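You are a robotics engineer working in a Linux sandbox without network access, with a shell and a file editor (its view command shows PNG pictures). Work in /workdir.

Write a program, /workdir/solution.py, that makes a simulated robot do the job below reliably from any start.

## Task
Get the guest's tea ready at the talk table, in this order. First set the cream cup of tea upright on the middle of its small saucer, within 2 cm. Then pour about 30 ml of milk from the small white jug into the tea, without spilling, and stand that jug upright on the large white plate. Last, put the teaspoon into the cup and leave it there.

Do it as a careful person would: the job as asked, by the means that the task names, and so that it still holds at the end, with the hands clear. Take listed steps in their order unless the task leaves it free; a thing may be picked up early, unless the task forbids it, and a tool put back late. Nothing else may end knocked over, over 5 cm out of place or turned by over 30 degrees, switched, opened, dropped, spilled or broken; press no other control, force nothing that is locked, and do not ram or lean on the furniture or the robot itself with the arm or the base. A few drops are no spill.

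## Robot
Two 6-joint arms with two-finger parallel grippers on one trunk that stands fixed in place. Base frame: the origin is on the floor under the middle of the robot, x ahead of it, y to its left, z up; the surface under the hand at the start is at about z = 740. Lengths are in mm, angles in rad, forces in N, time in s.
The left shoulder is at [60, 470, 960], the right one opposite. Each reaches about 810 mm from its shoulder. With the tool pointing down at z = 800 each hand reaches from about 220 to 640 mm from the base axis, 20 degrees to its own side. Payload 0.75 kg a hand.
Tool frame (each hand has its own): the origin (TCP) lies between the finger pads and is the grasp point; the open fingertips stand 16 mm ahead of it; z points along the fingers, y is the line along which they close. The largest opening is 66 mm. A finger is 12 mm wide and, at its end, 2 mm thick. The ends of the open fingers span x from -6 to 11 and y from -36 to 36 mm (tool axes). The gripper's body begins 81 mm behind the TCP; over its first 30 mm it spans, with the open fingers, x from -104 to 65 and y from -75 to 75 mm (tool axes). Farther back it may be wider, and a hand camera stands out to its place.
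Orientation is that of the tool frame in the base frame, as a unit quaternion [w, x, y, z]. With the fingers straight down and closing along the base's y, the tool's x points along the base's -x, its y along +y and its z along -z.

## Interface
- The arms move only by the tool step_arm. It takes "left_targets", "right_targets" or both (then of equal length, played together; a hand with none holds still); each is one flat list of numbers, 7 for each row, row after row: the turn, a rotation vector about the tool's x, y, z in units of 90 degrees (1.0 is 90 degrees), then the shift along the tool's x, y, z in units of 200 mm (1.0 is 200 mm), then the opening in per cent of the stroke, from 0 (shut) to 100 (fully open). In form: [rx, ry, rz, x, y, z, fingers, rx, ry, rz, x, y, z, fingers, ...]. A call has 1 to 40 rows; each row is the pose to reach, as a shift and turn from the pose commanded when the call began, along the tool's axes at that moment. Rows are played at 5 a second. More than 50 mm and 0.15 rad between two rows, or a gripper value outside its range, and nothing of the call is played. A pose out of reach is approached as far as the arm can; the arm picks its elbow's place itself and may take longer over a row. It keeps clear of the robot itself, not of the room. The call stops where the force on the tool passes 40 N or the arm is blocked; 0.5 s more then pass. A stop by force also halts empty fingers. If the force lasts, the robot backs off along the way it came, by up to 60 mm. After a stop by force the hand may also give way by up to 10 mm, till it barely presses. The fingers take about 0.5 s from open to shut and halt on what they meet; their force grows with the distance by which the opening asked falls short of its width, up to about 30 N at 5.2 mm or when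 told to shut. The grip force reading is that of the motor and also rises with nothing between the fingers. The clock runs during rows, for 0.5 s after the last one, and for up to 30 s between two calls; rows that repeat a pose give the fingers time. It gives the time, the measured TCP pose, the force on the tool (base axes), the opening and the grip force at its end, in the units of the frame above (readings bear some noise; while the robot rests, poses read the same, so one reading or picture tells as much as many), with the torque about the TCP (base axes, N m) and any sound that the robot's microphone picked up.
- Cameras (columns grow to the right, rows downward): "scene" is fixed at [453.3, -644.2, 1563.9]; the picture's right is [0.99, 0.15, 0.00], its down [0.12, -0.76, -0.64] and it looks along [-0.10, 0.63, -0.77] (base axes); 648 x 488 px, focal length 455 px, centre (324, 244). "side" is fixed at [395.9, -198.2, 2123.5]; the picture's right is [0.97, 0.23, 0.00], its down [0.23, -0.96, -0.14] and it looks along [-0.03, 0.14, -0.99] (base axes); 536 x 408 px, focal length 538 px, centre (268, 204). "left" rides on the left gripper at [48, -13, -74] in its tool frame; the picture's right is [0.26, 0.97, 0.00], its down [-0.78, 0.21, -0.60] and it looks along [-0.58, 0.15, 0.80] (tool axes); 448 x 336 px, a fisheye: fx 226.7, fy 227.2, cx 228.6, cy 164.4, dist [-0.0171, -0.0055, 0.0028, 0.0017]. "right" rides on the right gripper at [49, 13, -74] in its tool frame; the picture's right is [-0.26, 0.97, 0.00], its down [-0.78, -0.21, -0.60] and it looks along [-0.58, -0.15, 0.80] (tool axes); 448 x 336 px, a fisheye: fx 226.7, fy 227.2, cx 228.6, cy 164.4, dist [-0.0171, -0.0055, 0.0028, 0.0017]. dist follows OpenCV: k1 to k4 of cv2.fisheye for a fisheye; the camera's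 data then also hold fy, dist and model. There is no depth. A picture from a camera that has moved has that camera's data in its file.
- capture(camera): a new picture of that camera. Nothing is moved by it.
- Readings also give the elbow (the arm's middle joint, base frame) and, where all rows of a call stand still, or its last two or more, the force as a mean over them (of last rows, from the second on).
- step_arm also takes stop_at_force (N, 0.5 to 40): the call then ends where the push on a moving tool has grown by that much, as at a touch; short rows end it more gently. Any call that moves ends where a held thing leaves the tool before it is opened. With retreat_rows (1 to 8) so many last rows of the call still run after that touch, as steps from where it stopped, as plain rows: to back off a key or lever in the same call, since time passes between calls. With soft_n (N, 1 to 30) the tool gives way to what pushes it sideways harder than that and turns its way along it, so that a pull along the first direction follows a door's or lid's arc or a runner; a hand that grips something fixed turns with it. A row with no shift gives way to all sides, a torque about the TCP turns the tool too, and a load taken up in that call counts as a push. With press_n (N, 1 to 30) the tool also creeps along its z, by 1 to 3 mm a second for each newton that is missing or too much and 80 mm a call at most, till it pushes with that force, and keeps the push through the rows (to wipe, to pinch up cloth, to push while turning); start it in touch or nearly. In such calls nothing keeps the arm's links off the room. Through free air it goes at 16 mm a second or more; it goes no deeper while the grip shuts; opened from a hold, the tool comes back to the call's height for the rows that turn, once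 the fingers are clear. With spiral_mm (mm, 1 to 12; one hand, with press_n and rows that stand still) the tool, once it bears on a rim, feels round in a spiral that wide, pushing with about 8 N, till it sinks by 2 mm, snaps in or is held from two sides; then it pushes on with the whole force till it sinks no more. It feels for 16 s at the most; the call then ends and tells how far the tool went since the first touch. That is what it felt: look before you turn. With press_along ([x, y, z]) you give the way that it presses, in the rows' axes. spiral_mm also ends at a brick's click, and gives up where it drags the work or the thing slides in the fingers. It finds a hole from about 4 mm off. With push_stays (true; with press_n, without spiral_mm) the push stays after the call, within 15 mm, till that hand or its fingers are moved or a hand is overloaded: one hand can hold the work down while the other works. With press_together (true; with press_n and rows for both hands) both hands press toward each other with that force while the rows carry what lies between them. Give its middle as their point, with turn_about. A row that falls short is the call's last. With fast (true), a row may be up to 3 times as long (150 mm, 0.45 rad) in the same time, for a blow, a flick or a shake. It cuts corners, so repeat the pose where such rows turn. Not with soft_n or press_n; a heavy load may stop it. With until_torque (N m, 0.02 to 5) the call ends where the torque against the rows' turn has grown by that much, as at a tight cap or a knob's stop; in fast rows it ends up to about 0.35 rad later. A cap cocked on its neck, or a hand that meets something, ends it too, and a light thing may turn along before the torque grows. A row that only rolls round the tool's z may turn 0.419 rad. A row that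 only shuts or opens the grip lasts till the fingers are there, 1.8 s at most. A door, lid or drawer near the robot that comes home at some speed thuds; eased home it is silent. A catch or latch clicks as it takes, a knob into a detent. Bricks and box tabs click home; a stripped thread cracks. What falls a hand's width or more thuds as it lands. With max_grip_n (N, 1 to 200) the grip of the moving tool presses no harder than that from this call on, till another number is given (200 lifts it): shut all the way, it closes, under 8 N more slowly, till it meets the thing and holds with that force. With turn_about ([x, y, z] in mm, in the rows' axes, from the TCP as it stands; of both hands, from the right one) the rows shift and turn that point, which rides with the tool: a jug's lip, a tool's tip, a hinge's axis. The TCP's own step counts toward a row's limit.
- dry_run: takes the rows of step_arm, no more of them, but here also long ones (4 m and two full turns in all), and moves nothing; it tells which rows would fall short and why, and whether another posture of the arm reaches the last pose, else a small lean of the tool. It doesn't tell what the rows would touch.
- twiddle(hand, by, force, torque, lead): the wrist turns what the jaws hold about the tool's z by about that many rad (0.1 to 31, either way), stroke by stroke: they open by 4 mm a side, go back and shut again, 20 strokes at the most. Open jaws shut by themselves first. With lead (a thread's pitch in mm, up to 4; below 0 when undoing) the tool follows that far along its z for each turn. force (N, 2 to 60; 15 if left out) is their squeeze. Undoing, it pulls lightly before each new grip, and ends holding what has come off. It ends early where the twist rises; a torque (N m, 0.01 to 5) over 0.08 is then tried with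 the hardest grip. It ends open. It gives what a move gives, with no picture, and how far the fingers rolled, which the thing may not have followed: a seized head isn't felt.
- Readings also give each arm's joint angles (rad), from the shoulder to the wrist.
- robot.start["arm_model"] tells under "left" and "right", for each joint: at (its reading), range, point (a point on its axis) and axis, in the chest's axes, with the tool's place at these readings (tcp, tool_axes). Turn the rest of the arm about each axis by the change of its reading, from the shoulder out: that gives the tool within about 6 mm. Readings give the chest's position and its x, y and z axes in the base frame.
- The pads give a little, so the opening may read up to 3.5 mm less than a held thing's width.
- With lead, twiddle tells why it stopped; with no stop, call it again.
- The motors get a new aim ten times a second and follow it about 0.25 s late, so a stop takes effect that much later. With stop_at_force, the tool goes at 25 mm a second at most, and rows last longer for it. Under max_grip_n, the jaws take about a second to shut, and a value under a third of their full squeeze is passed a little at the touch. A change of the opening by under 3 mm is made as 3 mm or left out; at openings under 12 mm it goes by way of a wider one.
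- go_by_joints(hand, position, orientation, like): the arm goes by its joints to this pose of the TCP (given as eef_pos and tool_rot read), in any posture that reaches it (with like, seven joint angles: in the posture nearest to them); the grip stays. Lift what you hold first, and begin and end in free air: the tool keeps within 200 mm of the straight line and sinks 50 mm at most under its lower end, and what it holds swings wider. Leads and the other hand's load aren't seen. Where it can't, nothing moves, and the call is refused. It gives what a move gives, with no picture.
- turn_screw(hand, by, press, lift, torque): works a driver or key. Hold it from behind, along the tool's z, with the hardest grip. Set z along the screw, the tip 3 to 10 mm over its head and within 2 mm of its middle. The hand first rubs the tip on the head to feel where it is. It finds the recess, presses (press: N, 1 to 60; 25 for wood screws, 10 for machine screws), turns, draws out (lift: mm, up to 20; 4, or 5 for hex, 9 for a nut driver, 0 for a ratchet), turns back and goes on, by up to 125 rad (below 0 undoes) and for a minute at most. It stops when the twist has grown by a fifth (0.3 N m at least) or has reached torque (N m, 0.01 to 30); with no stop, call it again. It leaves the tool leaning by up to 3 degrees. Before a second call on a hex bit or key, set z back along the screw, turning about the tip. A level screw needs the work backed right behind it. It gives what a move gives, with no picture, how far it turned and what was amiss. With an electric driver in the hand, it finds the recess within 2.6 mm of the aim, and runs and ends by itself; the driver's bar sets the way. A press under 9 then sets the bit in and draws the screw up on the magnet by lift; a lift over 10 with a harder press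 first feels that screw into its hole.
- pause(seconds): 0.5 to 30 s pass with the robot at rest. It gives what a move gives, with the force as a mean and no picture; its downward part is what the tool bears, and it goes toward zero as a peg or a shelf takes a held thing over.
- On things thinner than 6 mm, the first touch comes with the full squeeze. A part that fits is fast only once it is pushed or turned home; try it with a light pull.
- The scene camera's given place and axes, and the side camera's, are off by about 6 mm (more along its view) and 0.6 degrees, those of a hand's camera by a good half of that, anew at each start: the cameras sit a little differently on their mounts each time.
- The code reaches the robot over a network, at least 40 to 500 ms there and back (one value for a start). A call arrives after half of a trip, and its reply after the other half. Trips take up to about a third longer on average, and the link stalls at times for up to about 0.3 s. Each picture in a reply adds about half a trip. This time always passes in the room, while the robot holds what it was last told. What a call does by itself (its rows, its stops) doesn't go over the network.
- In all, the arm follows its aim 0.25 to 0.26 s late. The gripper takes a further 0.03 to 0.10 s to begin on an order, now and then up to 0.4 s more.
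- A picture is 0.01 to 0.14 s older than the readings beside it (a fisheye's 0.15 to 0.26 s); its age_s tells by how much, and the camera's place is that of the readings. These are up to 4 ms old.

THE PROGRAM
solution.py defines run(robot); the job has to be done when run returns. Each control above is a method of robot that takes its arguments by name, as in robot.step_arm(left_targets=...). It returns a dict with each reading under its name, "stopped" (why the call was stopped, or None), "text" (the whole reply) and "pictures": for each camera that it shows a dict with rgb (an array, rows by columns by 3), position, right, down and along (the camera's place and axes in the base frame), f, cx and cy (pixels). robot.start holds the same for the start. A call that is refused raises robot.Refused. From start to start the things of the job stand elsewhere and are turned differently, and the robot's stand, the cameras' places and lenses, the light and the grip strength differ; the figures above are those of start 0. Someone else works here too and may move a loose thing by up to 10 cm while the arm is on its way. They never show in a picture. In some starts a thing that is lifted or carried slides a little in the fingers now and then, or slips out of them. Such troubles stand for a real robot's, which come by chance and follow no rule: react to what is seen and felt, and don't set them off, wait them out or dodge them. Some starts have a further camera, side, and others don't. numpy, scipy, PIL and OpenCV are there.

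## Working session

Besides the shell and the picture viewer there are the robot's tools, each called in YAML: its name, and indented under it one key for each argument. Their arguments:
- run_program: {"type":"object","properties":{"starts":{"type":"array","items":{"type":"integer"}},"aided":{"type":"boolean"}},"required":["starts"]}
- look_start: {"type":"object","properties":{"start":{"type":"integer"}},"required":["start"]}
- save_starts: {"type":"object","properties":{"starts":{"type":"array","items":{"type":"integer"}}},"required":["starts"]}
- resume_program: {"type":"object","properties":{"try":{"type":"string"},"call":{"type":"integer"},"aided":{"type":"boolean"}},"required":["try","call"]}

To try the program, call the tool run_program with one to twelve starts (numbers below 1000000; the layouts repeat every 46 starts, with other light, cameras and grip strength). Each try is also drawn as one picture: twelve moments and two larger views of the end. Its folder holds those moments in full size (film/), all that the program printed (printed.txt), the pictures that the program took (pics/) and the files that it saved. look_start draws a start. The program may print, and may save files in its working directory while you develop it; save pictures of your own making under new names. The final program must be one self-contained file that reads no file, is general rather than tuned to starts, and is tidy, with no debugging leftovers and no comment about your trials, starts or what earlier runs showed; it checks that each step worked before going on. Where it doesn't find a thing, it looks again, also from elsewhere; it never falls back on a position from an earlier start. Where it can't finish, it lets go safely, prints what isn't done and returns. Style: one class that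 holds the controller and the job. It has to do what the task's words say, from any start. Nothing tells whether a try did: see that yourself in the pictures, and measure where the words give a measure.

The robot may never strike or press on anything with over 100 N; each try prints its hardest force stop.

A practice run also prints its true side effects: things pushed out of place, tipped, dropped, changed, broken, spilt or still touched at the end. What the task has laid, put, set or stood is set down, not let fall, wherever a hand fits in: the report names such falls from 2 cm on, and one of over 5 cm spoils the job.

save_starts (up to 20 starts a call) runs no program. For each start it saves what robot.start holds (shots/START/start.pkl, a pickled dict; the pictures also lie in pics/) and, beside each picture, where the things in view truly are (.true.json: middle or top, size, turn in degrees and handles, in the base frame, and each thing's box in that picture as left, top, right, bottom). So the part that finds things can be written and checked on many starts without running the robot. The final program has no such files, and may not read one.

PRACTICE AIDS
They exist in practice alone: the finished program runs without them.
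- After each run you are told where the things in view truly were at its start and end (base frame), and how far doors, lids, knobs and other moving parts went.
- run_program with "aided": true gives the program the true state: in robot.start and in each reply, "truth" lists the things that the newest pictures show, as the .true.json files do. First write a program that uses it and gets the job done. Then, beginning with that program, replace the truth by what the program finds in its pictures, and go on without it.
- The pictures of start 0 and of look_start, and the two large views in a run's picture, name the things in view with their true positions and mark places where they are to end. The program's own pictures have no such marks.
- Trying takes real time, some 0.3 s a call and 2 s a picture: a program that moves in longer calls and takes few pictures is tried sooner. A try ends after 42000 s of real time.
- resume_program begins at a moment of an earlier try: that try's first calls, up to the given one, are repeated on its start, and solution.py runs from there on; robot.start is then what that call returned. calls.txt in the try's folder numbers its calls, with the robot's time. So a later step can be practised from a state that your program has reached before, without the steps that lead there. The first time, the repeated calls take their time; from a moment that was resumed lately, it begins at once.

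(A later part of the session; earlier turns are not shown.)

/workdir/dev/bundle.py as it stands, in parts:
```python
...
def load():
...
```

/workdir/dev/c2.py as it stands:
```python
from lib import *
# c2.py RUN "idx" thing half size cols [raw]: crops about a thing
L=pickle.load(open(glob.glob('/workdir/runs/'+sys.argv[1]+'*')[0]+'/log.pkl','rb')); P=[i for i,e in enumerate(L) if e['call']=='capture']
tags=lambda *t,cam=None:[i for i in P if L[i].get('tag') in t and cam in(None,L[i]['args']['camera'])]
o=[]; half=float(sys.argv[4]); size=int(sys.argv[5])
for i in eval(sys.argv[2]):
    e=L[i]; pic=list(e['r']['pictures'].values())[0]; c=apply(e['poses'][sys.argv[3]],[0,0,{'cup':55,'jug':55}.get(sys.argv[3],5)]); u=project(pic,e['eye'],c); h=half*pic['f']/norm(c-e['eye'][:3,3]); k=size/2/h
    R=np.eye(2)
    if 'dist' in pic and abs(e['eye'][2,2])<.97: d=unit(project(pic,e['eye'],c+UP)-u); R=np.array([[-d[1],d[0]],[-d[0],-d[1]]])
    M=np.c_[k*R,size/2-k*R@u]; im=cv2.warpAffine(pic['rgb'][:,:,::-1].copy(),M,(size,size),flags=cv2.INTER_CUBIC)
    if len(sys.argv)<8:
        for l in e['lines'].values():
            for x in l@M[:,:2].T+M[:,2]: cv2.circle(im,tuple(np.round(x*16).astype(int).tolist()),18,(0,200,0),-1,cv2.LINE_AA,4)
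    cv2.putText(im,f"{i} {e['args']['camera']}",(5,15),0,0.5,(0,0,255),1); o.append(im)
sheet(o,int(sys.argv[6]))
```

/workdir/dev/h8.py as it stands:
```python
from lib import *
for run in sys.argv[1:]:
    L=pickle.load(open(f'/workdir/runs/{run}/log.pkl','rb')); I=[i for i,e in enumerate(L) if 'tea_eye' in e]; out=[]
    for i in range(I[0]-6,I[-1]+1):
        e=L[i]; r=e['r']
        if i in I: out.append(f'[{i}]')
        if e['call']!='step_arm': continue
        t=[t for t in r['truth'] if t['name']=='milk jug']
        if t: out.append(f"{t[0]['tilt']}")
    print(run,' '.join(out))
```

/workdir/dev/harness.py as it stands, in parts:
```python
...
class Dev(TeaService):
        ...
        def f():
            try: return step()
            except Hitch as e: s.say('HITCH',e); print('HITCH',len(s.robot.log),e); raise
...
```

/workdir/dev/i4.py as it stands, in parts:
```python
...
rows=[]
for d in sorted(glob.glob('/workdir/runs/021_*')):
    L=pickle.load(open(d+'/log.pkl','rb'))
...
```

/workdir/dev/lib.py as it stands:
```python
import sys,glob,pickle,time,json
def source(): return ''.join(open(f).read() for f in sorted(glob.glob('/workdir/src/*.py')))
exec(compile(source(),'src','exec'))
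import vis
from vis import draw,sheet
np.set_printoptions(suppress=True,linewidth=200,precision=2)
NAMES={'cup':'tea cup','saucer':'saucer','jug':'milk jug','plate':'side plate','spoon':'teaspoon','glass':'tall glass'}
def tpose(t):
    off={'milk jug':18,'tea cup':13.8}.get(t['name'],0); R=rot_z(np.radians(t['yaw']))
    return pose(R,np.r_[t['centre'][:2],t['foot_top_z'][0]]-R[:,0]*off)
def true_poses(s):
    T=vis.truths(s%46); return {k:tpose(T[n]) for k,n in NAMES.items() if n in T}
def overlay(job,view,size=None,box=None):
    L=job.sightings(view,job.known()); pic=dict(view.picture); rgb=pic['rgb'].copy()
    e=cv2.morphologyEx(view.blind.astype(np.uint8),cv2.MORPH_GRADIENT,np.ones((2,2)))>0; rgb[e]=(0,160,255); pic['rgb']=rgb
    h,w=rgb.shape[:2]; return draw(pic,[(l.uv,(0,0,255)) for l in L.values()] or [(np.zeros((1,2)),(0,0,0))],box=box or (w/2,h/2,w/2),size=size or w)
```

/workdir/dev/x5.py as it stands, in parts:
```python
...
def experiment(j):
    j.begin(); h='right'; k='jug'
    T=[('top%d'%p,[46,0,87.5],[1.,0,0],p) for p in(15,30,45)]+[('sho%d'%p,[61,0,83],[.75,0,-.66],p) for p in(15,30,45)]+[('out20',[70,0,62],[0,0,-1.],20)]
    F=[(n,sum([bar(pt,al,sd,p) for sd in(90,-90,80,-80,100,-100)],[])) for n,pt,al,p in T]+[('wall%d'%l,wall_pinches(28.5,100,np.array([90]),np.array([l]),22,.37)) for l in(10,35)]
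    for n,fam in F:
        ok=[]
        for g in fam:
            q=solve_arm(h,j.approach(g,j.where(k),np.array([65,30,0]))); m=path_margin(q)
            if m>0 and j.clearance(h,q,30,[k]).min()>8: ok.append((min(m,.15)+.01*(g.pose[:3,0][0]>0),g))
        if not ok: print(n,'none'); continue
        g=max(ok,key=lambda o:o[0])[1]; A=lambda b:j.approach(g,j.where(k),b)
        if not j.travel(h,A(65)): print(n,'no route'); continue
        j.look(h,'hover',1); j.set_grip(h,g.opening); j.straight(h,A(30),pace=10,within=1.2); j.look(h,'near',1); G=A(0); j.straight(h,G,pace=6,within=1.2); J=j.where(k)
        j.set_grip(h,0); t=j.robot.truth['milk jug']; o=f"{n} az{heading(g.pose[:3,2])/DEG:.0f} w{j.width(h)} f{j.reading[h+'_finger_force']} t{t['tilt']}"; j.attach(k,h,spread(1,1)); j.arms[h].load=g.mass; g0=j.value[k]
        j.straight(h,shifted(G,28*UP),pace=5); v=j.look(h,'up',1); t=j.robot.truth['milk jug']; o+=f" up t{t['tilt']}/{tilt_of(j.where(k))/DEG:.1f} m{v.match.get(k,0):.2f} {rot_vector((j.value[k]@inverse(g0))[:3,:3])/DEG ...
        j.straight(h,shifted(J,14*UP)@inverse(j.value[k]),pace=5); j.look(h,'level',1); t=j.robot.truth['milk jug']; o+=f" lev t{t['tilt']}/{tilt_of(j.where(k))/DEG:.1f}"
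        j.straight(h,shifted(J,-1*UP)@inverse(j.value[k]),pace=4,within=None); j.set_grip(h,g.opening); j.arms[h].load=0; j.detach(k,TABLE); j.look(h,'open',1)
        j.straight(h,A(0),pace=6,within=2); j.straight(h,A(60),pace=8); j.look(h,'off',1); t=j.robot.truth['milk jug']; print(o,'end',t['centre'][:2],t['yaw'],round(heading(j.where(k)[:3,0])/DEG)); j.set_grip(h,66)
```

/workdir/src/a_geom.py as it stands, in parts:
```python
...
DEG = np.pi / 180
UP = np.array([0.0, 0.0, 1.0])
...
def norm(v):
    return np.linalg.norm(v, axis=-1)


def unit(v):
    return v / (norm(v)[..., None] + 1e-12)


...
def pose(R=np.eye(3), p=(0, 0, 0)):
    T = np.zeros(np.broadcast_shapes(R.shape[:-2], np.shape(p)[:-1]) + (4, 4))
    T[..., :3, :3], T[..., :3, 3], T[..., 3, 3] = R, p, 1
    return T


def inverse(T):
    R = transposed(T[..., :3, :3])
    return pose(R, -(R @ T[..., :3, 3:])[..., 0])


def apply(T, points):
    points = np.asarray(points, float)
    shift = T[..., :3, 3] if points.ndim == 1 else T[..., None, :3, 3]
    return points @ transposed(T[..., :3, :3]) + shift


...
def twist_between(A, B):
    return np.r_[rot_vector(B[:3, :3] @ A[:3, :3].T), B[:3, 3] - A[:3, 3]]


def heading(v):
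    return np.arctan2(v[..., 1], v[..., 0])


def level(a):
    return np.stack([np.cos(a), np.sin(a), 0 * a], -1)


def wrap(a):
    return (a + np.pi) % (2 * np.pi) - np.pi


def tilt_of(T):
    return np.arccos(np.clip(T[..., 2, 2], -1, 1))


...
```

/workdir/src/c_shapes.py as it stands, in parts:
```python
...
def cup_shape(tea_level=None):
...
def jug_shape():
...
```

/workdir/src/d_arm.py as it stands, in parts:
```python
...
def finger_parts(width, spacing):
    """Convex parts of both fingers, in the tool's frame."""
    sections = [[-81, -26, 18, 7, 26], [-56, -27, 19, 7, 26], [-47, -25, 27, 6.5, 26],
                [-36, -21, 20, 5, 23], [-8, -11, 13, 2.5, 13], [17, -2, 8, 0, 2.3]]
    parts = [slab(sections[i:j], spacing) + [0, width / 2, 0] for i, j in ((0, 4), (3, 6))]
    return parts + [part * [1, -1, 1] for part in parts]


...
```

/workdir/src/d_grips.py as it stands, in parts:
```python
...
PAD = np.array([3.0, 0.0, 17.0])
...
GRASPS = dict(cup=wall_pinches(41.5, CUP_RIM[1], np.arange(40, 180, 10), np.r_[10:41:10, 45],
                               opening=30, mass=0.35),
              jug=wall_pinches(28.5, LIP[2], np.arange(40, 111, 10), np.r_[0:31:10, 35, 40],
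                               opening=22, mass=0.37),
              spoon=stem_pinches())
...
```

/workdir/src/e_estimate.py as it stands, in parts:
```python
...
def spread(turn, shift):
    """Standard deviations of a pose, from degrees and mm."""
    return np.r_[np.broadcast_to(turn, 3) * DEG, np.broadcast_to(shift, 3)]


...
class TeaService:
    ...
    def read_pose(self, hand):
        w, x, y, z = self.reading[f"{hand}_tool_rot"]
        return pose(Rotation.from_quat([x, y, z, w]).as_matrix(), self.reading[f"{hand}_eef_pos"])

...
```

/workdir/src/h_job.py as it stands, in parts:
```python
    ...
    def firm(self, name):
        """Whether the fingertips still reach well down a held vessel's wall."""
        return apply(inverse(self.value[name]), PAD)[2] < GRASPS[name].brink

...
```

```bash
cd /workdir; export OMP_NUM_THREADS=1; awk '$1>=61' runs/026_start2/trace.txt | cut -c1-190 | head -50; echo; awk '$1>=60 && $1<=158' runs/026_start13/trace.txt | cut -c1-190
```

```text
61 scene confirm cup77 sau56 jug74 pla80 spo61 gla74 | cup [449.5   2.6 781.7] y-75 t0.1 | d[ 3.5  0.6 -0.3] y-74 t0 
61 PICK jug right sector114 az-160 pitch80 xz0.2 risk8
73 right confirm sau31 jug46 pla46 spo70 gla43 | jug [ 574.3 -170.4  789.9] y154 t0.0 | d[ 1.3 -1.4 -0.1] y154 t0 w65.9
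78 right confirm jug41 pla39 gla17 | jug [ 574.  -170.5  789.9] y154 t0.0 | d[ 1.  -1.5 -0.1] y154 t0 w21.6
81 right pick jug46 pla48 gla34 | jug [ 574.  -170.5  789.9] y154 t0.0 | d[ 1.  -1.5 -0.1] y154 t0 w21.6
86 right check_hold jug42 pla56 gla14 | jug [ 571.2 -170.1  816.7] y155 t0.8 | d[ 1.2 -0.1  0.7] y156 t2 w4.8
88 scene confirm cup78 sau57 jug56 pla73 spo60 gla73 | jug [ 571.3 -170.7  815.3] y155 t1.1 | d[ 1.3 -0.7  0.3] y156 t2 
88 CARRY jug [324.7 -16.3 767.6] risk20
98 right check_hold sau26 jug51 pla81 spo34 | jug [ 476.3 -145.7  815. ] y140 t1.0 | d[ 1.3 -0.7  1. ] y140 t2 w4.8
102 right check_hold cup59 sau31 jug54 pla64 spo55 | jug [390.6 -92.6 817.7] y124 t1.7 | d[ 1.6 -0.6  0.7] y124 t2 w4.8
106 right check_hold cup60 sau45 jug50 spo70 | jug [323.3   0.4 818.8] y106 t1.5 | d[2.3 0.4 0.8] y105 t1 w4.8
118 right check_hold cup50 jug52 spo84 | jug [425.5 105.2 851.6] y101 t26.9 | d[ 2.5 -0.8  0.6] y99 t26 w4.2
122 left pour_watched cup61 sau61 jug48 pla53 | jug [427.2 104.1 849.7] y100 t26.6 | d[ 4.2 -1.9  0.7] y99 t25 w65.7
122 TEA 44.29 ml0.0 tilt26.6 far248 el25 t295.7
125 STOP stopped in row 6 (right hand): the force on the tool passed its limit at 40 N (the readings are from after the stop); the commanded pose is now the measured one
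128 STOP stopped in row 3 (right hand): the force on the tool passed its limit at 40 N (the readings are from after the stop); the commanded pose is now the measured one
128 HITCH the right arm stopped: stopped in row 3 (right hand): the force on the tool passed its limit at 40 N (the readings are from after the stop); the commanded pose is now the measured 
130 scene confirm cup63 sau65 jug48 pla70 spo51 gla75 | jug [457.9 120.8 844. ] y101 t34.6 | d[ 3.9 -2.2 -1. ] y100 t33 
130 RELAY jug
130 CARRY jug [325.9 -17.8 767.9] risk113
131 STOP stopped in row 4 (right hand): the force on the tool passed its limit at 40 N (the readings are from after the stop); the commanded pose is now the measured one
131 HITCH the right arm stopped: stopped in row 4 (right hand): the force on the tool passed its limit at 40 N (the readings are from after the stop); the commanded pose is now the measured 
132 STOP stopped in row 4 (right hand): the force on the tool passed its limit at 40 N (the readings are from after the stop); the commanded pose is now the measured one
133 STOP stopped in row 5 (right hand): the force on the tool passed its limit at 40 N (the readings are from after the stop); the commanded pose is now the measured one
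134 STOP stopped in row 4 (right hand): the force on the tool passed its limit at 40 N (the readings are from after the stop); the commanded pose is now the measured one
135 STOP stopped in row 4 (right hand): the force on the tool passed its limit at 40 N (the readings are from after the stop); the commanded pose is now the measured one
136 STOP stopped in row 6 (right hand): the force on the tool passed its limit at 40 N (the readings are from after the stop); the commanded pose is now the measured one
137 STOP stopped in row 6 (right hand): the force on the tool passed its limit at 40 N (the readings are from after the stop); the commanded pose is now the measured one
137 HITCH the right arm stopped: stopped in row 6 (right hand): the force on the tool passed its limit at 40 N (the readings are from after the stop); the commanded pose is now the measured 
139 STOP stopped in row 3 (right hand): the force on the tool passed its limit at 40 N (the readings are from after the stop); the commanded pose is now the measured one
140 STOP stopped in row 7 (right hand): the force on the tool passed its limit at 40 N (the readings are from after the stop); the commanded pose is now the measured one
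141 STOP stopped in row 5 (right hand): the force on the tool passed its limit at 40 N (the readings are from after the stop); the commanded pose is now the measured one
143 STOP stopped in row 3 (right hand): the force on the tool passed its limit at 40 N (the readings are from after the stop); the commanded pose is now the measured one

60 left set_down cup63 sau15 jug59 pla56 spo26 gla23 | cup [544.7  13.4 782.4] y-154 t0.4 | d[2.7 0.4 0.4] y-154 t0 w66.0
64 scene confirm cup60 sau35 jug61 pla68 spo44 gla76 | cup [544.7  13.6 782.8] y-154 t0.4 | d[2.7 0.6 0.8] y-154 t0 
66 side confirm cup70 sau25 jug69 pla84 spo56 gla67 | cup [544.4  13.4 782.3] y-154 t0.4 | d[2.4 0.4 0.3] y-154 t0 
68 VANTAGE ('left', array([554. ,  22. , 739.9]), 0.7853981633974483) True
70 left confirm cup69 sau49 pla53 gla29 | cup [544.3  13.  782.1] y-154 t0.3 | d[ 2.3 -0.   0.1] y-154 t0 w66.0
74 scene confirm cup64 sau35 jug61 pla68 spo44 gla75 | cup [544.3  13.  782.1] y-154 t0.3 | d[ 2.3 -0.   0.1] y-154 t0 
74 RELAY jug
74 PICK jug right sector-122 az160 pitch55 xz0.6 risk5
87 right confirm cup55 sau50 jug58 pla71 spo60 | jug [ 616.4 -278.7  789.9] y-79 t0.0 | d[-0.6 -0.7 -0.1] y-78 t0 w66.0
91 right confirm jug56 pla70 | jug [ 616.3 -278.6  789.9] y-79 t0.0 | d[-0.7 -0.6 -0.1] y-78 t0 w21.4
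98 right pick jug19 pla75 | jug [ 616.3 -278.6  789.9] y-79 t0.0 | d[ 0.3  1.4 -0.1] y-78 t3 w21.6
104 right check_hold jug50 pla71 spo50 | jug [ 610.9 -277.3  816.2] y-78 t1.2 | d[ 1.9 -7.3  3.2] y-75 t11 w7.0
106 scene confirm cup63 sau35 jug43 pla55 spo44 gla76 | jug [ 610.8 -277.4  815. ] y-78 t2.7 | d[ 1.8 -6.4  2. ] y-76 t11 
108 side confirm cup74 sau25 jug37 pla85 spo57 gla67 | jug [ 610.9 -277.4  814.2] y-78 t3.0 | d[ 1.9 -6.4  2.2] y-76 t11 
108 RELAY jug
108 CARRY jug [380. -20. 770.] risk9
112 right check_hold jug54 pla66 | jug [ 555.5 -278.   826.4] y-41 t7.7 | d[ 11.5 -12.    6.4] y-34 t18 w5.3
114 scene confirm cup63 sau36 jug23 pla53 spo45 gla75 | jug [ 555.5 -278.   826.3] y-41 t7.7 | d[ 11.5 -12.    6.3] y-34 t18 
116 side confirm cup75 sau24 jug26 pla80 spo56 gla68 | jug [ 555.2 -277.7  826.3] y-41 t7.6 | d[ 11.2 -11.7   6.3] y-34 t18 
116 RELAY jug
116 CARRY jug [380. -60. 770.] risk5
124 right check_hold cup69 sau40 jug55 pla55 | jug [ 510.2 -147.6  833. ] y-28 t4.5 | d[15.2 -9.6  5. ] y-21 t22 w5.3
131 right check_hold cup55 sau66 jug53 spo74 | jug [400.9 -67.6 820.6] y-16 t2.7 | d[17.9 -6.6  5.6] y-9 t25 w5.3
135 right check_hold sau80 jug46 spo73 | jug [397.9 -66.5 799.2] y-15 t0.4 | d[17.9 -6.5  4.2] y-9 t28 w5.3
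138 right check_hold sau82 jug37 spo72 | jug [396.6 -63.  791.8] y-15 t0.6 | d[18.6 -6.   3.8] y-8 t28 w5.3
143 right set_down jug11 pla44 spo65 | jug [396.3 -62.5 790. ] y-15 t0.0 | d[ 5.3 31.5 20. ] y41 t76 w66.0
147 scene confirm cup64 sau37 jug11 pla63 spo45 gla76 | jug [396.3 -62.5 790. ] y-15 t0.0 | d[ 5.3 31.5 20. ] y41 t76 
149 side confirm cup77 sau28 jug18 pla70 spo55 gla68 | jug [396.3 -62.5 790. ] y-15 t0.0 | d[ 5.3 31.5 20. ] y41 t76 
150 VANTAGE ('right', array([379. , -57.8, 740. ]), 0.7853981633974483) True
152 right confirm cup58 sau54 jug13 pla23 | jug [396.3 -62.5 790. ] y-15 t0.0 | d[ 5.3 31.5 20. ] y41 t76 w66.0
152 FORGET jug [396.3 -62.5 790. ] y-15 t0.0 | d[ 5.3 31.5 20. ] y41 t76
154 scene seek cup64 sau37 pla62 spo45 gla76 |  
156 side seek cup77 sau24 pla66 spo55 gla68 |  
156 FOUND ['right', 'scene', 'side'] [0.0, 0.24, 0.49] jug [ 740.3 -346.7  790. ] y-51 t0.0 | d[ 349.3 -252.7   20. ] y41 t76
```

```bash
cd /workdir; export OMP_NUM_THREADS=1; python - <<'E'
import pickle,numpy as np
np.set_printoptions(suppress=True,precision=2,linewidth=200)
L=pickle.load(open('runs/026_start2/log.pkl','rb'))
for i in range(103,136):
    e=L[i]; r=e['r']
    if 'right_targets' in e['args']: print(i,len(e['args']['right_targets'])//7,np.delete(r['right_joint angles'],2),r['right_eef_pos'],r['right_contact_force'],r['right_ft_torque'],(r['stopped'] or '')[:16])
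E
sed -n '1,70p' src/d_arm.py; python dev/c2.py 026_start13 "[91,98,104,112,124,131,138,106,114]" jug 85 330 5
```

```text
103 22 [ 1.14  0.66  1.27 -0.17  1.27 -0.95] [300.4, -28.8, 858.4] [-8.2, -19.1, -3.4] [0.3, -0.07, 0.08] 
104 2 [ 1.14  0.66  1.27 -0.18  1.27 -0.95] [300.7, -28.9, 859.5] [1.0, 2.7, -2.5] [-0.19, 0.29, -0.02] 
107 30 [ 0.97  0.71  1.15  0.26  1.   -1.25] [354.4, 36.4, 874.9] [-13.5, -18.3, -4.2] [0.08, -0.27, -0.11] 
108 7 [ 0.96  0.71  1.08  0.27  1.06 -1.24] [360.9, 42.5, 896.9] [-4.9, -4.5, -11.1] [0.15, -0.23, -0.05] 
109 7 [ 0.95  0.76  1.08  0.29  1.03 -1.27] [364.6, 43.2, 872.3] [-12.8, -17.0, -2.1] [-0.46, 0.2, 0.1] 
110 7 [ 0.94  0.75  1.03  0.3   1.06 -1.27] [373.5, 47.4, 893.2] [1.0, 3.0, -12.5] [0.07, -0.23, -0.1] 
111 7 [ 0.94  0.79  1.03  0.32  1.02 -1.3 ] [377.0, 51.0, 875.0] [-13.7, -18.1, -2.2] [-0.55, 0.3, 0.15] 
112 7 [ 0.93  0.79  0.95  0.33  1.09 -1.29] [384.7, 54.8, 899.9] [-1.5, -2.0, -11.7] [0.17, -0.19, -0.1] 
113 7 [ 0.91  0.83  0.95  0.36  1.04 -1.33] [392.6, 57.3, 878.5] [-3.1, -3.7, 0.9] [-0.41, 0.16, 0.11] 
114 7 [ 0.9   0.83  0.9   0.36  1.1  -1.31] [396.8, 56.9, 895.4] [-4.8, -4.9, -9.5] [0.06, -0.25, -0.11] 
115 7 [ 0.89  0.86  0.91  0.39  1.05 -1.35] [403.9, 59.2, 875.5] [-0.9, 0.3, 0.8] [-0.5, 0.23, 0.16] 
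116 2 [ 0.89  0.86  0.89  0.38  1.06 -1.34] [404.7, 59.3, 878.8] [-13.7, -16.7, -4.7] [0.17, -0.09, -0.11] 
123 20 [ 0.86  0.86  0.69  0.43  1.21 -1.33] [416.3, 67.3, 945.2] [-2.4, -2.2, -9.2] [0.01, -0.25, -0.18] 
124 20 [ 0.82  1.    0.7   0.56  1.08 -1.48] [436.6, 73.9, 869.4] [-16.4, -18.2, 0.0] [-0.5, 0.27, 0.22] 
125 30 [ 0.82  1.    0.69  0.56  1.09 -1.48] [439.2, 74.6, 874.2] [-10.3, -10.7, -3.0] [0.15, -0.11, -0.2] stopped in row 6
128 7 [ 0.82  1.01  0.69  0.55  1.09 -1.48] [438.4, 72.1, 868.1] [6.4, 5.7, -0.2] [-0.43, 0.35, 0.19] stopped in row 3
131 8 [ 0.82  1.01  0.7   0.54  1.09 -1.48] [437.7, 70.3, 863.7] [-20.9, -22.1, -3.0] [0.14, -0.11, -0.17] stopped in row 4
132 10 [ 0.82  1.01  0.7   0.54  1.1  -1.48] [437.8, 69.1, 862.9] [-22.0, -22.4, -2.9] [0.16, -0.08, -0.21] stopped in row 4
133 10 [ 0.82  1.01  0.7   0.53  1.1  -1.48] [438.5, 67.8, 862.5] [-21.4, -22.6, -4.1] [0.13, -0.11, -0.24] stopped in row 5
134 10 [ 0.82  1.01  0.72  0.52  1.09 -1.48] [437.7, 65.2, 854.9] [-17.2, -18.2, -3.0] [0.16, -0.11, -0.18] stopped in row 4
135 10 [ 0.82  1.01  0.72  0.52  1.09 -1.48] [437.9, 64.2, 854.2] [-16.9, -17.8, -2.9] [0.14, -0.13, -0.19] stopped in row 4


# ---------------------------------------------------------------- the arms

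HANDS = {"left": -1.0, "right": 1.0}
UPPER_ARM = np.array([60.0, 0.0, 300.0])
FOREARM, WRIST_TO_TCP = 300.0, 199.8
JOINTS_LOW = np.array([-1.5, -1.0, 0.78, -2.6, 0.25, -2.85])
JOINTS_HIGH = np.array([2.2, 1.12, 2.7, 2.6, 2.08, 2.85])
MOMENT_EASY, MOMENT_HIGH = 11.9, 12.85


def other_than(hand):
    return "left" if hand == "right" else "right"


def shoulder(hand):
    return np.array([60.0, -470.0 * HANDS[hand], 960.0])


def parked(hand):
    """Out of the other arm's way and of the fixed cameras' view of the table."""
    return pose(pointing(-20 * DEG * HANDS[hand], 90 * DEG), [255, -560 * HANDS[hand], 1030])


def arm_frames(hand, q):
    """The tool's pose, and each joint's axis and a point on it."""
    side = HANDS[hand]
    upper = rot_z(side * q[..., 0]) @ rot_y(q[..., 1])
    fore = upper @ rot_y(q[..., 2] - np.pi / 2) @ rot_x(side * q[..., 3])
    tool = fore @ rot_y(q[..., 4]) @ rot_x(side * q[..., 5]) @ rot_y(np.pi / 2)
    elbow = shoulder(hand) + upper @ UPPER_ARM
    wrist = elbow + FOREARM * fore[..., 0]
    base = shoulder(hand) + 0 * elbow
    axes = [side * UP + 0 * elbow, upper[..., 1], upper[..., 1],
            side * fore[..., 0], fore[..., 1], side * tool[..., 2]]
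    return (pose(tool, wrist + WRIST_TO_TCP * tool[..., 2]), np.stack(axes, -2),
            np.stack([base, base, elbow, wrist, wrist, wrist], -2))


def tool_pose(hand, q):
    return arm_frames(hand, q)[0]


def solve_arm(hand, T):
    """Joint angles for the tool's pose with the wrist bent down; NaN where out of reach."""
    side, upper = HANDS[hand], norm(UPPER_ARM)
    wrist = T[..., :3, 3] - WRIST_TO_TCP * T[..., :3, 2] - shoulder(hand)
    waist, far = heading(wrist), norm(wrist)
    rise = np.arcsin(wrist[..., 2] / far)
    far = np.where(far < upper + FOREARM, far, np.nan)
    lift = np.arccos((upper ** 2 + far ** 2 - FOREARM ** 2) / (2 * upper * far)) + rise
    dip = np.arccos((FOREARM ** 2 + far ** 2 - upper ** 2) / (2 * FOREARM * far)) - rise
    lean = np.arctan2(UPPER_ARM[2], UPPER_ARM[0]) - lift
    M = transposed(rot_z(waist) @ rot_y(dip)) @ T[..., :3, :3] @ rot_y(-np.pi / 2)
    return np.stack([side * waist, lean, dip - lean + np.pi / 2,
                     side * np.arctan2(M[..., 1, 0], -M[..., 2, 0]),
                     np.arccos(np.clip(M[..., 0, 0], -1, 1)),
                     side * np.arctan2(M[..., 0, 1], M[..., 0, 2])], -1)


def shoulder_moment(q, load):
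    """What the arm's own weight and a load in kg put on the shoulder, in N m."""
    lean, dip = q[..., 1], q[..., 1] + q[..., 2] - np.pi / 2
    elbow = UPPER_ARM[0] * np.cos(lean) + UPPER_ARM[2] * np.sin(lean)
    wrist = elbow + FOREARM * np.cos(dip)
    ahead = np.cos(dip) * np.cos(q[..., 4]) - np.sin(dip) * np.sin(q[..., 4]) * np.cos(q[..., 3])
    return 9.81e-3 * (0.9 * (elbow + 1.5 * wrist + 80 * ahead) + load * (wrist + WRIST_TO_TCP * ahead))
```

View /workdir/dev/v.png

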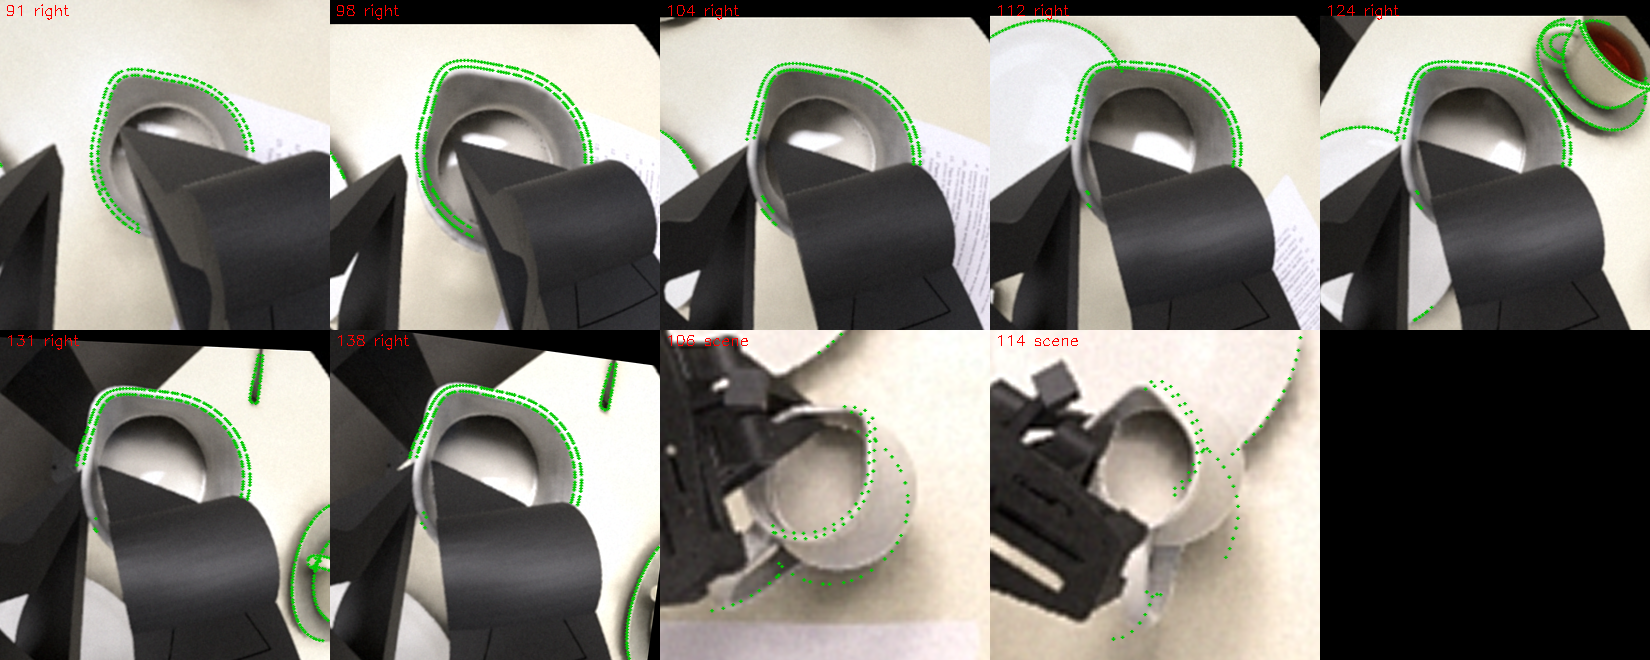

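```bash
cd /workdir; export OMP_NUM_THREADS=1
cat > dev/j1.py <<'E'
from lib import *
# per grip of a vessel: plan, force, width, estimated vs true tilt, pivot in the hand
for run in sys.argv[1:]:
  for d in sorted(glob.glob('/workdir/runs/'+run+'*')):
    try: L=pickle.load(open(d+'/log.pkl','rb'))
    except Exception: continue
    picks=[l.split() for l in open(d+'/trace.txt') if ' PICK ' in l]; ends=[int(p[0]) for p in picks[1:]]+[len(L)]
    for p,end in zip(picks,ends):
        n,h=p[2],p[3]
        if n=='spoon': continue
        out=[]; G0=None; last=None
        for i in range(int(p[0]),end):
            e=L[i]
            if 'time_s' in e['r']: r=e['r']
            if 'poses' not in e or h not in e['r']['pictures'] or n not in e['poses']: continue
            if e['tag']=='pick': G0=inverse(e['poses'][h])@e['poses'][n]; m=e['match'].get(n,0); t=[t for t in r['truth'] if t['name']==NAMES[n]]; out.append(f"m{m*100:.0f}t{t[0]['tilt'] if t else '?'}")
            if e['tag']=='check_hold' and G0 is not None:
                t=[t for t in r['truth'] if t['name']==NAMES[n]]; G=inverse(e['poses'][h])@e['poses'][n]; w=twist_between(G0,G)[:3]/DEG; F=r[h+'_finger_force']
                if not t: continue
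                s=f"{r[h+'_grip_width']:.1f}/y{w[1]:.0f}/e{tilt_of(e['poses'][n])/DEG-t[0]['tilt']:.0f}"
                if last is None or abs(w[1]-last[0])>2 or abs(tilt_of(e['poses'][n])/DEG-t[0]['tilt']-last[1])>2.5: out.append(s); last=w[1],tilt_of(e['poses'][n])/DEG-t[0]['tilt']
        print(d[14:].replace('_start','_'),n,p[4][6:],p[5],p[6][5:],p[7],f'F{F:.0f}',' '.join(out))
E
python dev/j1.py 021 026
```

```text
021_1 cup -112 az-30 60 xz0.5 F32 m63t0 4.7/y2/e-1
021_1 jug 28 az-50 55 xz-0.6 F33 m47t0 6.2/y-1/e0
021_16 cup -91 az-10 50 xz0.6 F33 m45t0 6.8/y-1/e-6 6.8/y4/e-2 6.5/y6/e1
021_16 jug 39 az-40 60 xz0.5 F33 m59t0 5.7/y6/e0
021_20 cup -128 az150 60 xz0.5 F26 m57t0 5.3/y0/e-0
021_20 jug 39 az-40 60 xz-0.5 F26 m44t0 5.6/y-1/e-1
021_34 cup 91 az10 50 xz0.6 F25 m60t0 6.1/y8/e-0
021_34 jug 28 az-50 55 xz-0.6 F25 m46t0 5.8/y-2/e-3 5.1/y-6/e0
021_34 jug -39 az40 60 xz-0.5 F25 m47t0 5.4/y-1/e1 4.4/y2/e-0
021_34 jug -98 az180 70 xz0.3 F24 m65t0 5.4/y-0/e-1 5.4/y2/e-2
021_7 cup -37 az50 80 xz-0.2 F33 m64t0 3.1/y0/e-1
021_7 cup -139 az140 50 xz0.6 F33 m71t0
021_7 cup -140 az140 45 xz0.7 F33 m70t0 6.8/y2/e-2 6.8/y4/e-2
021_7 jug 121 az-160 60 xz-0.5 F33 m35t0 5.5/y-1/e-1 5.0/y-6/e0
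021_7 jug 27 az-50 50 xz-0.6 F33 m47t0 6.3/y-1/e-0 6.1/y-3/e1 5.2/y-6/e-1 4.3/y-10/e0
021_9 cup -82 az0 60 xz0.5 F33 m70t0 4.6/y1/e-1
021_9 jug 88 az170 70 xz-0.3 F33 m55t0 4.5/y-2/e0
021_9 jug -39 az40 60 xz-0.5 F33 m39t0 5.3/y-2/e1 5.2/y-4/e1 5.2/y-4/e-2
021_9 jug 88 az170 70 xz-0.3 F33 m46t0 4.5/y-1/e-1 5.0/y1/e-0
026_11 cup -104 az-20 70 xz0.3 F33 m68t0 5.0/y1/e-4 5.0/y3/e-0
026_11 jug 57 az-20 50 xz0.6 F33 m46t2 6.1/y5/e-7 5.8/y15/e0 5.0/y19/e-0
026_11 jug 114 az-160 80 xz0.2 F33 m53t0 4.7/y2/e-0 4.3/y9/e1 4.3/y11/e-1 4.3/y11/e1
026_13 cup -149 az130 50 xz0.6 F25 m43t1 5.4/y4/e-2 5.3/y5/e0
026_13 jug -122 az160 55 xz0.6 F25 m19t3 7.0/y1/e-10 5.3/y-6/e-10 5.3/y-6/e-18 5.3/y-8/e-22 5.3/y-8/e-28
026_14 cup -89 az-170 50 xz0.6 F31 m59t0 5.5/y4/e-2 5.5/y6/e-1 5.1/y9/e-2
026_14 jug -118 az160 70 xz0.3 F31 m65t0 5.7/y1/e-2 5.5/y3/e0 4.6/y10/e-1 4.4/y12/e2 4.4/y15/e-1 4.0/y18/e1
026_2 cup -104 az-20 70 xz0.3 F33 m53t0 4.6/y0/e-1
026_2 jug 114 az-160 80 xz0.2 F32 m46t0 4.8/y1/e-1 4.2/y10/e1
026_3 cup -139 az140 50 xz0.6 F23 m62t0 5.8/y8/e-1
026_3 jug -42 az40 70 xz-0.3 F23 m42t0 5.0/y-2/e0
026_8 cup -179 az100 50 xz0.6 F22 m58t0 5.6/y-0/e-3 5.6/y3/e-1
026_8 jug -71 az-150 60 xz0.5 F22 m49t1 6.4/y5/e-0 5.3/y11/e1
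026_8 jug 42 az-40 70 xz-0.3 F22 m58t0 5.3/y-1/e-0 3.1/y14/e-1
026_8 jug -52 az30 70 xz-0.3 F22 m53t0 4.8/y-0/e-0 4.5/y-3/e0 3.9/y-5/e-0
```

```bash
cd /workdir; export OMP_NUM_THREADS=1; sed -n '/^def joint_margin/,/^def joint_lags/p' src/d_arm.py; sed -n '/^def finger_parts/,/^def arm_parts/p' src/d_arm.py; cat > dev/j2.py <<'E'
from lib import *
# per pick: hand pose error (thing frame) through the descent
for run in sys.argv[1:]:
  for d in sorted(glob.glob('/workdir/runs/'+run+'*')):
    try: L=pickle.load(open(d+'/log.pkl','rb'))
    except Exception: continue
    for p in [l.split() for l in open(d+'/trace.txt') if ' PICK ' in l]:
        n,h=p[2],p[3]
        if n=='spoon': continue
        I=[i for i in range(int(p[0]),len(L)) if L[i].get('tag')=='pick']
        if not I: continue
        i=I[0]; e=L[i]; a=max(k for k in range(i) if 'poses' in L[k]); X=e['poses'][n]; G=inverse(X)@e['poses'][h]; P=GRASPS[n].poses
        k=np.argmin([norm(twist_between(g,G)*spread(1/DEG**2,1)) for g in P]); r=L[i-1]['r']; w,x,y,z=r[h+'_tool_rot']
        def rp(r): w,x,y,z=r[h+'_tool_rot']; return pose(Rotation.from_quat([x,y,z,w]).as_matrix(),r[h+'_eef_pos'])
        C=e['poses'][h]@inverse(rp(r)); o=''
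        for c in range(a+1,i):
            if L[c]['call']=='step_arm':
                g=inverse(X)@C@rp(L[c]['r']); dp=apply(g,PAD)-apply(P[k],PAD); rad=unit(apply(P[k],PAD)*[1,1,0]); t=[t for t in L[c]['r']['truth'] if t['name']==NAMES[n]]
                o+=f" ({dp@rad:.0f},{dp@np.cross(UP,rad):.0f},{dp[2]:.0f}){'T%d'%t[0]['tilt'] if t and t[0]['tilt'] else ''}"
        print(d[14:].replace('_start','_'),n,p[4][6:],p[6][5:],p[7],o)
E
python dev/j2.py 026; python dev/h8.py 026_start14 026_start11 026_start3 026_start8
```

```text
def joint_margin(q, load=0.0):
    """Room to the nearest joint limit or to the most that the shoulder can lift, in rad."""
    room = np.minimum(q - JOINTS_LOW, JOINTS_HIGH - q) * [1, 1, 0.6, 1, 1, 1]
    strength = 0.25 * (MOMENT_HIGH - shoulder_moment(q, load))
    return np.nan_to_num(np.minimum(room.min(-1), strength), nan=-9)


def path_margin(q, load=0.0):
    """The least joint margin along each path; negative where the wrist would flip."""
    jump = np.nan_to_num(np.abs(np.diff(q, axis=-2))).max((-1, -2), initial=0)
    return np.where(jump < 0.7, joint_margin(q, load).min(-1), -9)


def joint_lags(q, load):
def finger_parts(width, spacing):
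    """Convex parts of both fingers, in the tool's frame."""
    sections = [[-81, -26, 18, 7, 26], [-56, -27, 19, 7, 26], [-47, -25, 27, 6.5, 26],
                [-36, -21, 20, 5, 23], [-8, -11, 13, 2.5, 13], [17, -2, 8, 0, 2.3]]
    parts = [slab(sections[i:j], spacing) + [0, width / 2, 0] for i, j in ((0, 4), (3, 6))]
    return parts + [part * [1, -1, 1] for part in parts]


def finger_shape(width):
    """The finger edges that a hand's own camera sees against the room."""
    outer = CubicSpline([0, 0.5, 1], [[8, 2.2, 16.9], [12.9, 13.1, -8], [17.5, 22.2, -30]])
    edges = [outer(np.linspace(1, 0.05, 38)), np.linspace([7.1, 0, 16.9], [-0.8, 0, 16.9], 10),
             np.linspace([-2.1, 0.1, 15.8], [-25.9, 6.7, -50], 59)]
    return thing([0, 1], [0, 0], [band((edge + [0, width / 2, 0]) * [1, side, 1], 0, (side,), (1,))
                                  for side in (1, -1) for edge in edges])


HAND_PARTS = [slab([[-111, -30, 30, -75, 75], [-81, -30, 30, -75, 75]], 25),
              slab([[-115, -104, 0, -40, 40], [-78, -104, 0, -40, 40]], 25),
              slab([[-125, 20, 68, -35, 35], [-68, 30, 68, -35, 35]], 25),
              slab([[-225, -35, 35, -35, 35], [-111, -45, 45, -45, 45]], 35)]
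LINK = slab([[0, -35, 35, -35, 35], [300, -35, 35, -35, 35]], 40)


def arm_parts(hand, q):
026_11 cup -104 70 xz0.3  (-1,1,1)
026_11 jug 57 50 xz0.6  (1,-2,5) (-1,-3,4) (-2,-2,3)T1 (-1,-1,2)T2 (-1,-1,2)T2
026_11 jug 114 80 xz0.2  (-1,1,4) (-0,0,2) (-0,-0,0)
026_13 cup -149 50 xz0.6  (-1,-1,-2) (-1,-1,-3)T1
026_13 jug -122 55 xz0.6  (1,-2,2) (1,-2,1) (1,-2,1) (2,-1,-1)T2 (1,-0,-0)T2
026_14 cup -89 50 xz0.6  (1,-5,4) (-0,2,-2)
026_14 jug -118 70 xz0.3  (1,0,-1)
026_2 cup -104 70 xz0.3  (3,1,-2) (2,1,-3) (2,0,-3)
026_2 jug 114 80 xz0.2  (0,-1,1)
026_3 cup -139 50 xz0.6  (-2,2,0) (-0,1,-1) (1,-0,-0) (1,-0,-0) (-1,-1,-1)
026_3 jug -42 70 xz-0.3  (0,-1,0) (-1,1,-2) (-1,1,-2) (-0,1,-0)
026_8 cup -179 50 xz0.6  (3,-2,0) (1,0,-1)
026_8 jug -71 60 xz0.5  (5,0,4)T1 (0,-0,-1)T1
026_8 jug 42 70 xz-0.3  (-0,-0,1)
026_8 jug -52 70 xz-0.3  (-1,1,-1) (-0,1,-1)
026_start14 27 27 27 [92] 48 47 41 40 [101] 52 52 45 44 [110] 56 55 49 48 [119] 61 61 54 53 [128] 65 65 58 58 [137]
026_start11 34 33 33 [111] 41 49 49 42 42 [121] 54 54 47 47 [130] 58 57 50 49 [139] 58 58 51 51 [148] 36 36 36 36 35 35 25 25 13 13 11 8 6 5 3 2 2 3 3 3 1 1 2 0 0 0 0 0 0 0 0 0 0 0 0 0 0 0 0 0 0 0 0 2 1 1 2 2 2 2 2 1 1 23 25 26 27 27 27 27 27 [245] 35 42 49 55 54 48 47 [257] 56 56 49 49 [266] 57 56 50 50 [275] 59 59 52 52 [284]
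026_start3 34 34 34 [114] 38 41 49 49 42 42 [125] 54 54 47 46 [134] 59 58 52 51 [143] 62 62 55 55 [152] 63 63 56 55 [161]
026_start8 34 34 34 [197] 43 51 51 44 44 [207] 54 53 46 45 [216] 51 58 57 51 51 [226] 63 62 56 55 [235] 64 64 57 57 [244]
```

```bash
cd /workdir; export OMP_NUM_THREADS=1; cat > dev/j3.py <<'E'
from lib import *
# clearance of the open fingers to the vessel's wall, per lean and opening
for n,sh,wall in (('jug',jug_shape(),2.4),('cup',cup_shape(),3.2)):
    z=np.arange(30,sh.heights[-1]+3,1.); a=np.arange(0,360,2)*DEG; r=np.interp(z,sh.heights,sh.radii)
    flare=(7.5*np.exp(-np.abs(wrap(a-np.pi)/0.35)**1.8))[None]*np.clip((z-84)/16,0,1)[:,None]*(n=='jug')
    W=np.vstack([(((r[:,None]+flare-o)[...,None]*level(a)[None])+z[:,None,None]*UP).reshape(-1,3) for o in (0,wall)]); tree=cKDTree(W)
    P=GRASPS[n].poses; seen={}
    for G in P:
        sec=round(heading(G[:3,1]*np.sign(G[:3,1]@apply(G,PAD)))/DEG); key=(round(G[2,0],2))
        if abs(sec)!=50 or key in seen: continue
        o=''
        for op in (5,22,28,34):
            parts=finger_parts(op,2.); f=[apply(G,np.vstack(parts[:2])),apply(G,np.vstack(parts[2:]))]; f.sort(key=lambda p:norm(p[:,:2]).mean())
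            d=[tree.query(np.vstack([p+h*UP for h in (0,5,10,20)]))[0].min() for p in f]; K=sh.knobs; dk=min((norm(f[1]-k[:3])-k[3]).min() for k in K)
            o+=f'  {op}: in{d[0]:.1f} out{d[1]:.1f} h{dk:.0f}'
        seen[key]=o
    for k in sorted(seen): print(n,k,seen[k])
E
python dev/j3.py
```

```text
jug -0.64   5: in0.1 out1.2 h12  22: in1.7 out9.2 h17  28: in2.5 out12.1 h18  34: in3.3 out15.1 h20
jug -0.57   5: in0.1 out0.7 h13  22: in2.8 out9.1 h18  28: in3.8 out12.1 h19  34: in4.7 out15.1 h21
jug -0.5   5: in0.1 out0.6 h14  22: in3.9 out9.0 h18  28: in5.1 out12.0 h20  34: in6.1 out15.0 h22
jug -0.34   5: in0.1 out0.7 h15  22: in6.0 out9.2 h20  28: in7.6 out12.2 h22  34: in8.8 out15.2 h24
jug -0.17   5: in0.1 out0.7 h18  22: in7.8 out9.1 h21  28: in10.5 out12.1 h23  34: in12.3 out15.1 h25
jug -0.0   5: in0.3 out0.6 h19  22: in7.8 out9.1 h22  28: in9.9 out12.0 h24  34: in11.6 out15.0 h26
jug 0.17   5: in0.2 out0.7 h19  22: in5.5 out9.1 h22  28: in7.1 out12.1 h24  34: in8.4 out15.1 h25
jug 0.34   5: in0.1 out0.7 h18  22: in2.1 out9.2 h21  28: in3.4 out12.2 h23  34: in4.3 out15.2 h25
jug 0.5   5: in0.0 out0.6 h16  22: in0.5 out9.0 h19  28: in1.0 out12.0 h21  34: in1.4 out15.0 h23
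jug 0.57   5: in0.1 out0.7 h16  22: in0.1 out9.1 h19  28: in0.3 out12.1 h21  34: in0.5 out15.1 h23
jug 0.64   5: in0.1 out1.2 h15  22: in0.1 out9.2 h19  28: in0.2 out12.1 h20  34: in0.2 out15.1 h22
cup -0.71   5: in0.2 out0.3 h15  22: in3.2 out8.5 h20  28: in4.4 out11.5 h23  34: in5.5 out14.4 h25
cup -0.64   5: in0.0 out0.4 h16  22: in4.6 out8.3 h22  28: in6.1 out11.3 h24  34: in7.4 out14.3 h26
cup -0.5   5: in0.2 out0.1 h20  22: in7.0 out8.2 h25  28: in8.9 out11.2 h27  34: in10.7 out14.2 h29
cup -0.34   5: in0.2 out0.0 h23  22: in7.6 out8.4 h28  28: in10.5 out11.4 h29  34: in13.3 out14.4 h31
cup -0.17   5: in0.1 out0.1 h27  22: in8.1 out8.3 h31  28: in11.0 out11.3 h32  34: in13.9 out14.3 h34
cup 0.17   5: in0.1 out0.1 h31  22: in8.1 out8.3 h34  28: in10.7 out11.3 h35  34: in13.0 out14.3 h37
cup 0.34   5: in0.1 out0.0 h31  22: in5.7 out8.4 h34  28: in7.6 out11.4 h35  34: in9.4 out14.4 h37
cup 0.5   5: in0.2 out0.1 h30  22: in3.2 out8.2 h32  28: in4.7 out11.2 h34  34: in6.1 out14.2 h35
cup 0.64   5: in0.0 out0.4 h28  22: in0.6 out8.3 h31  28: in1.5 out11.3 h32  34: in2.4 out14.3 h34
cup 0.71   5: in0.2 out0.3 h28  22: in0.4 out8.5 h31  28: in0.6 out11.5 h32  34: in0.6 out14.4 h34
```

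```bash
cd /workdir; export OMP_NUM_THREADS=1; cp -r src old/src_026
sed -n '74,100p' src/b_vision.py; cat dev/dry2.sh; cat dev/ed.py
```

```text
def edge_support(view, reach, uv, normal, polarity):
    """How well each point lies on an edge of its direction; uv may stack many guesses."""
    maps = edge_maps(view, reach)
    turn = np.round(np.arctan2(normal[..., 1], normal[..., 0]) * 8 / np.pi).astype(int)
    channel = np.where(polarity == 0, 16 + turn % 8, (turn + 8 * (polarity > 0)) % 16)
    u = np.clip(uv[..., 0] + 0.5, 0, maps.shape[2] - 1).astype(int)
    v = np.clip(uv[..., 1] + 0.5, 0, maps.shape[1] - 1).astype(int)
    return maps[channel, v, u]


def in_sight(view, uv):
    rows, columns = view.blind.shape
    u = np.clip(uv[..., 0] + 0.5, 0, columns - 1).astype(int)
    v = np.clip(uv[..., 1] + 0.5, 0, rows - 1).astype(int)
    return (u > 2) & (u < columns - 3) & (v > 2) & (v < rows - 3) & ~view.blind[v, u]


def nearest_edges(view, uv, normal, polarity, reach):
    """Offset along each normal to the most likely edge, and how clear that edge is."""
    steps = np.arange(-reach - 1.5, reach + 1.51, 0.5)
    line = uv[:, None] + steps[:, None] * normal[:, None]
    along = (normal[:, ::-1] * [1, -1])[:, None]
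    profile = sum(sample(view.planes, line + k * along) for k in (-1.5, 0, 1.5)) / 3
    slope = profile[:, 2:] - profile[:, :-2]
    size = np.hypot(slope[..., 0], 0.7 * slope[..., 1])
    before, here, after = size[:, :-2], size[:, 1:-1], size[:, 2:]
    offset = steps[2:-2] - 0.25 * (after - before) / np.minimum(after + before - 2 * here, -1e-6)
#!/bin/bash
cd /workdir/dev; export OMP_NUM_THREADS=1
python3 dry.py "range(0,36,2)" "${1:-[0]}" > /tmp/d0.txt 2>&1 & python3 dry.py "range(1,36,2)" "${1:-[0]}" > /tmp/d1.txt 2>&1; wait
grep -A30 Traceback /tmp/d?.txt | tail -4 | cut -c1-150; cat /tmp/d0.txt /tmp/d1.txt | grep -E '^[0-9]' | sort -n | cut -c1-${2:-190}
def sub(f,a,b):
    f='/workdir/src/'+f.removesuffix('.py')+'.py'; s=open(f).read(); assert s.count(a)==1,(f,a,s.count(a)); open(f,'w').write(s.replace(a,b))
def between(f,a,b,new):
    f='/workdir/src/'+f.removesuffix('.py')+'.py'; s=open(f).read(); assert s.count(a)==1,(f,a,s.count(a)); i=s.index(a); j=s.index(b,i+1) if b else len(s); open(f,'w').write(s[:i]+new+s[j:])
```

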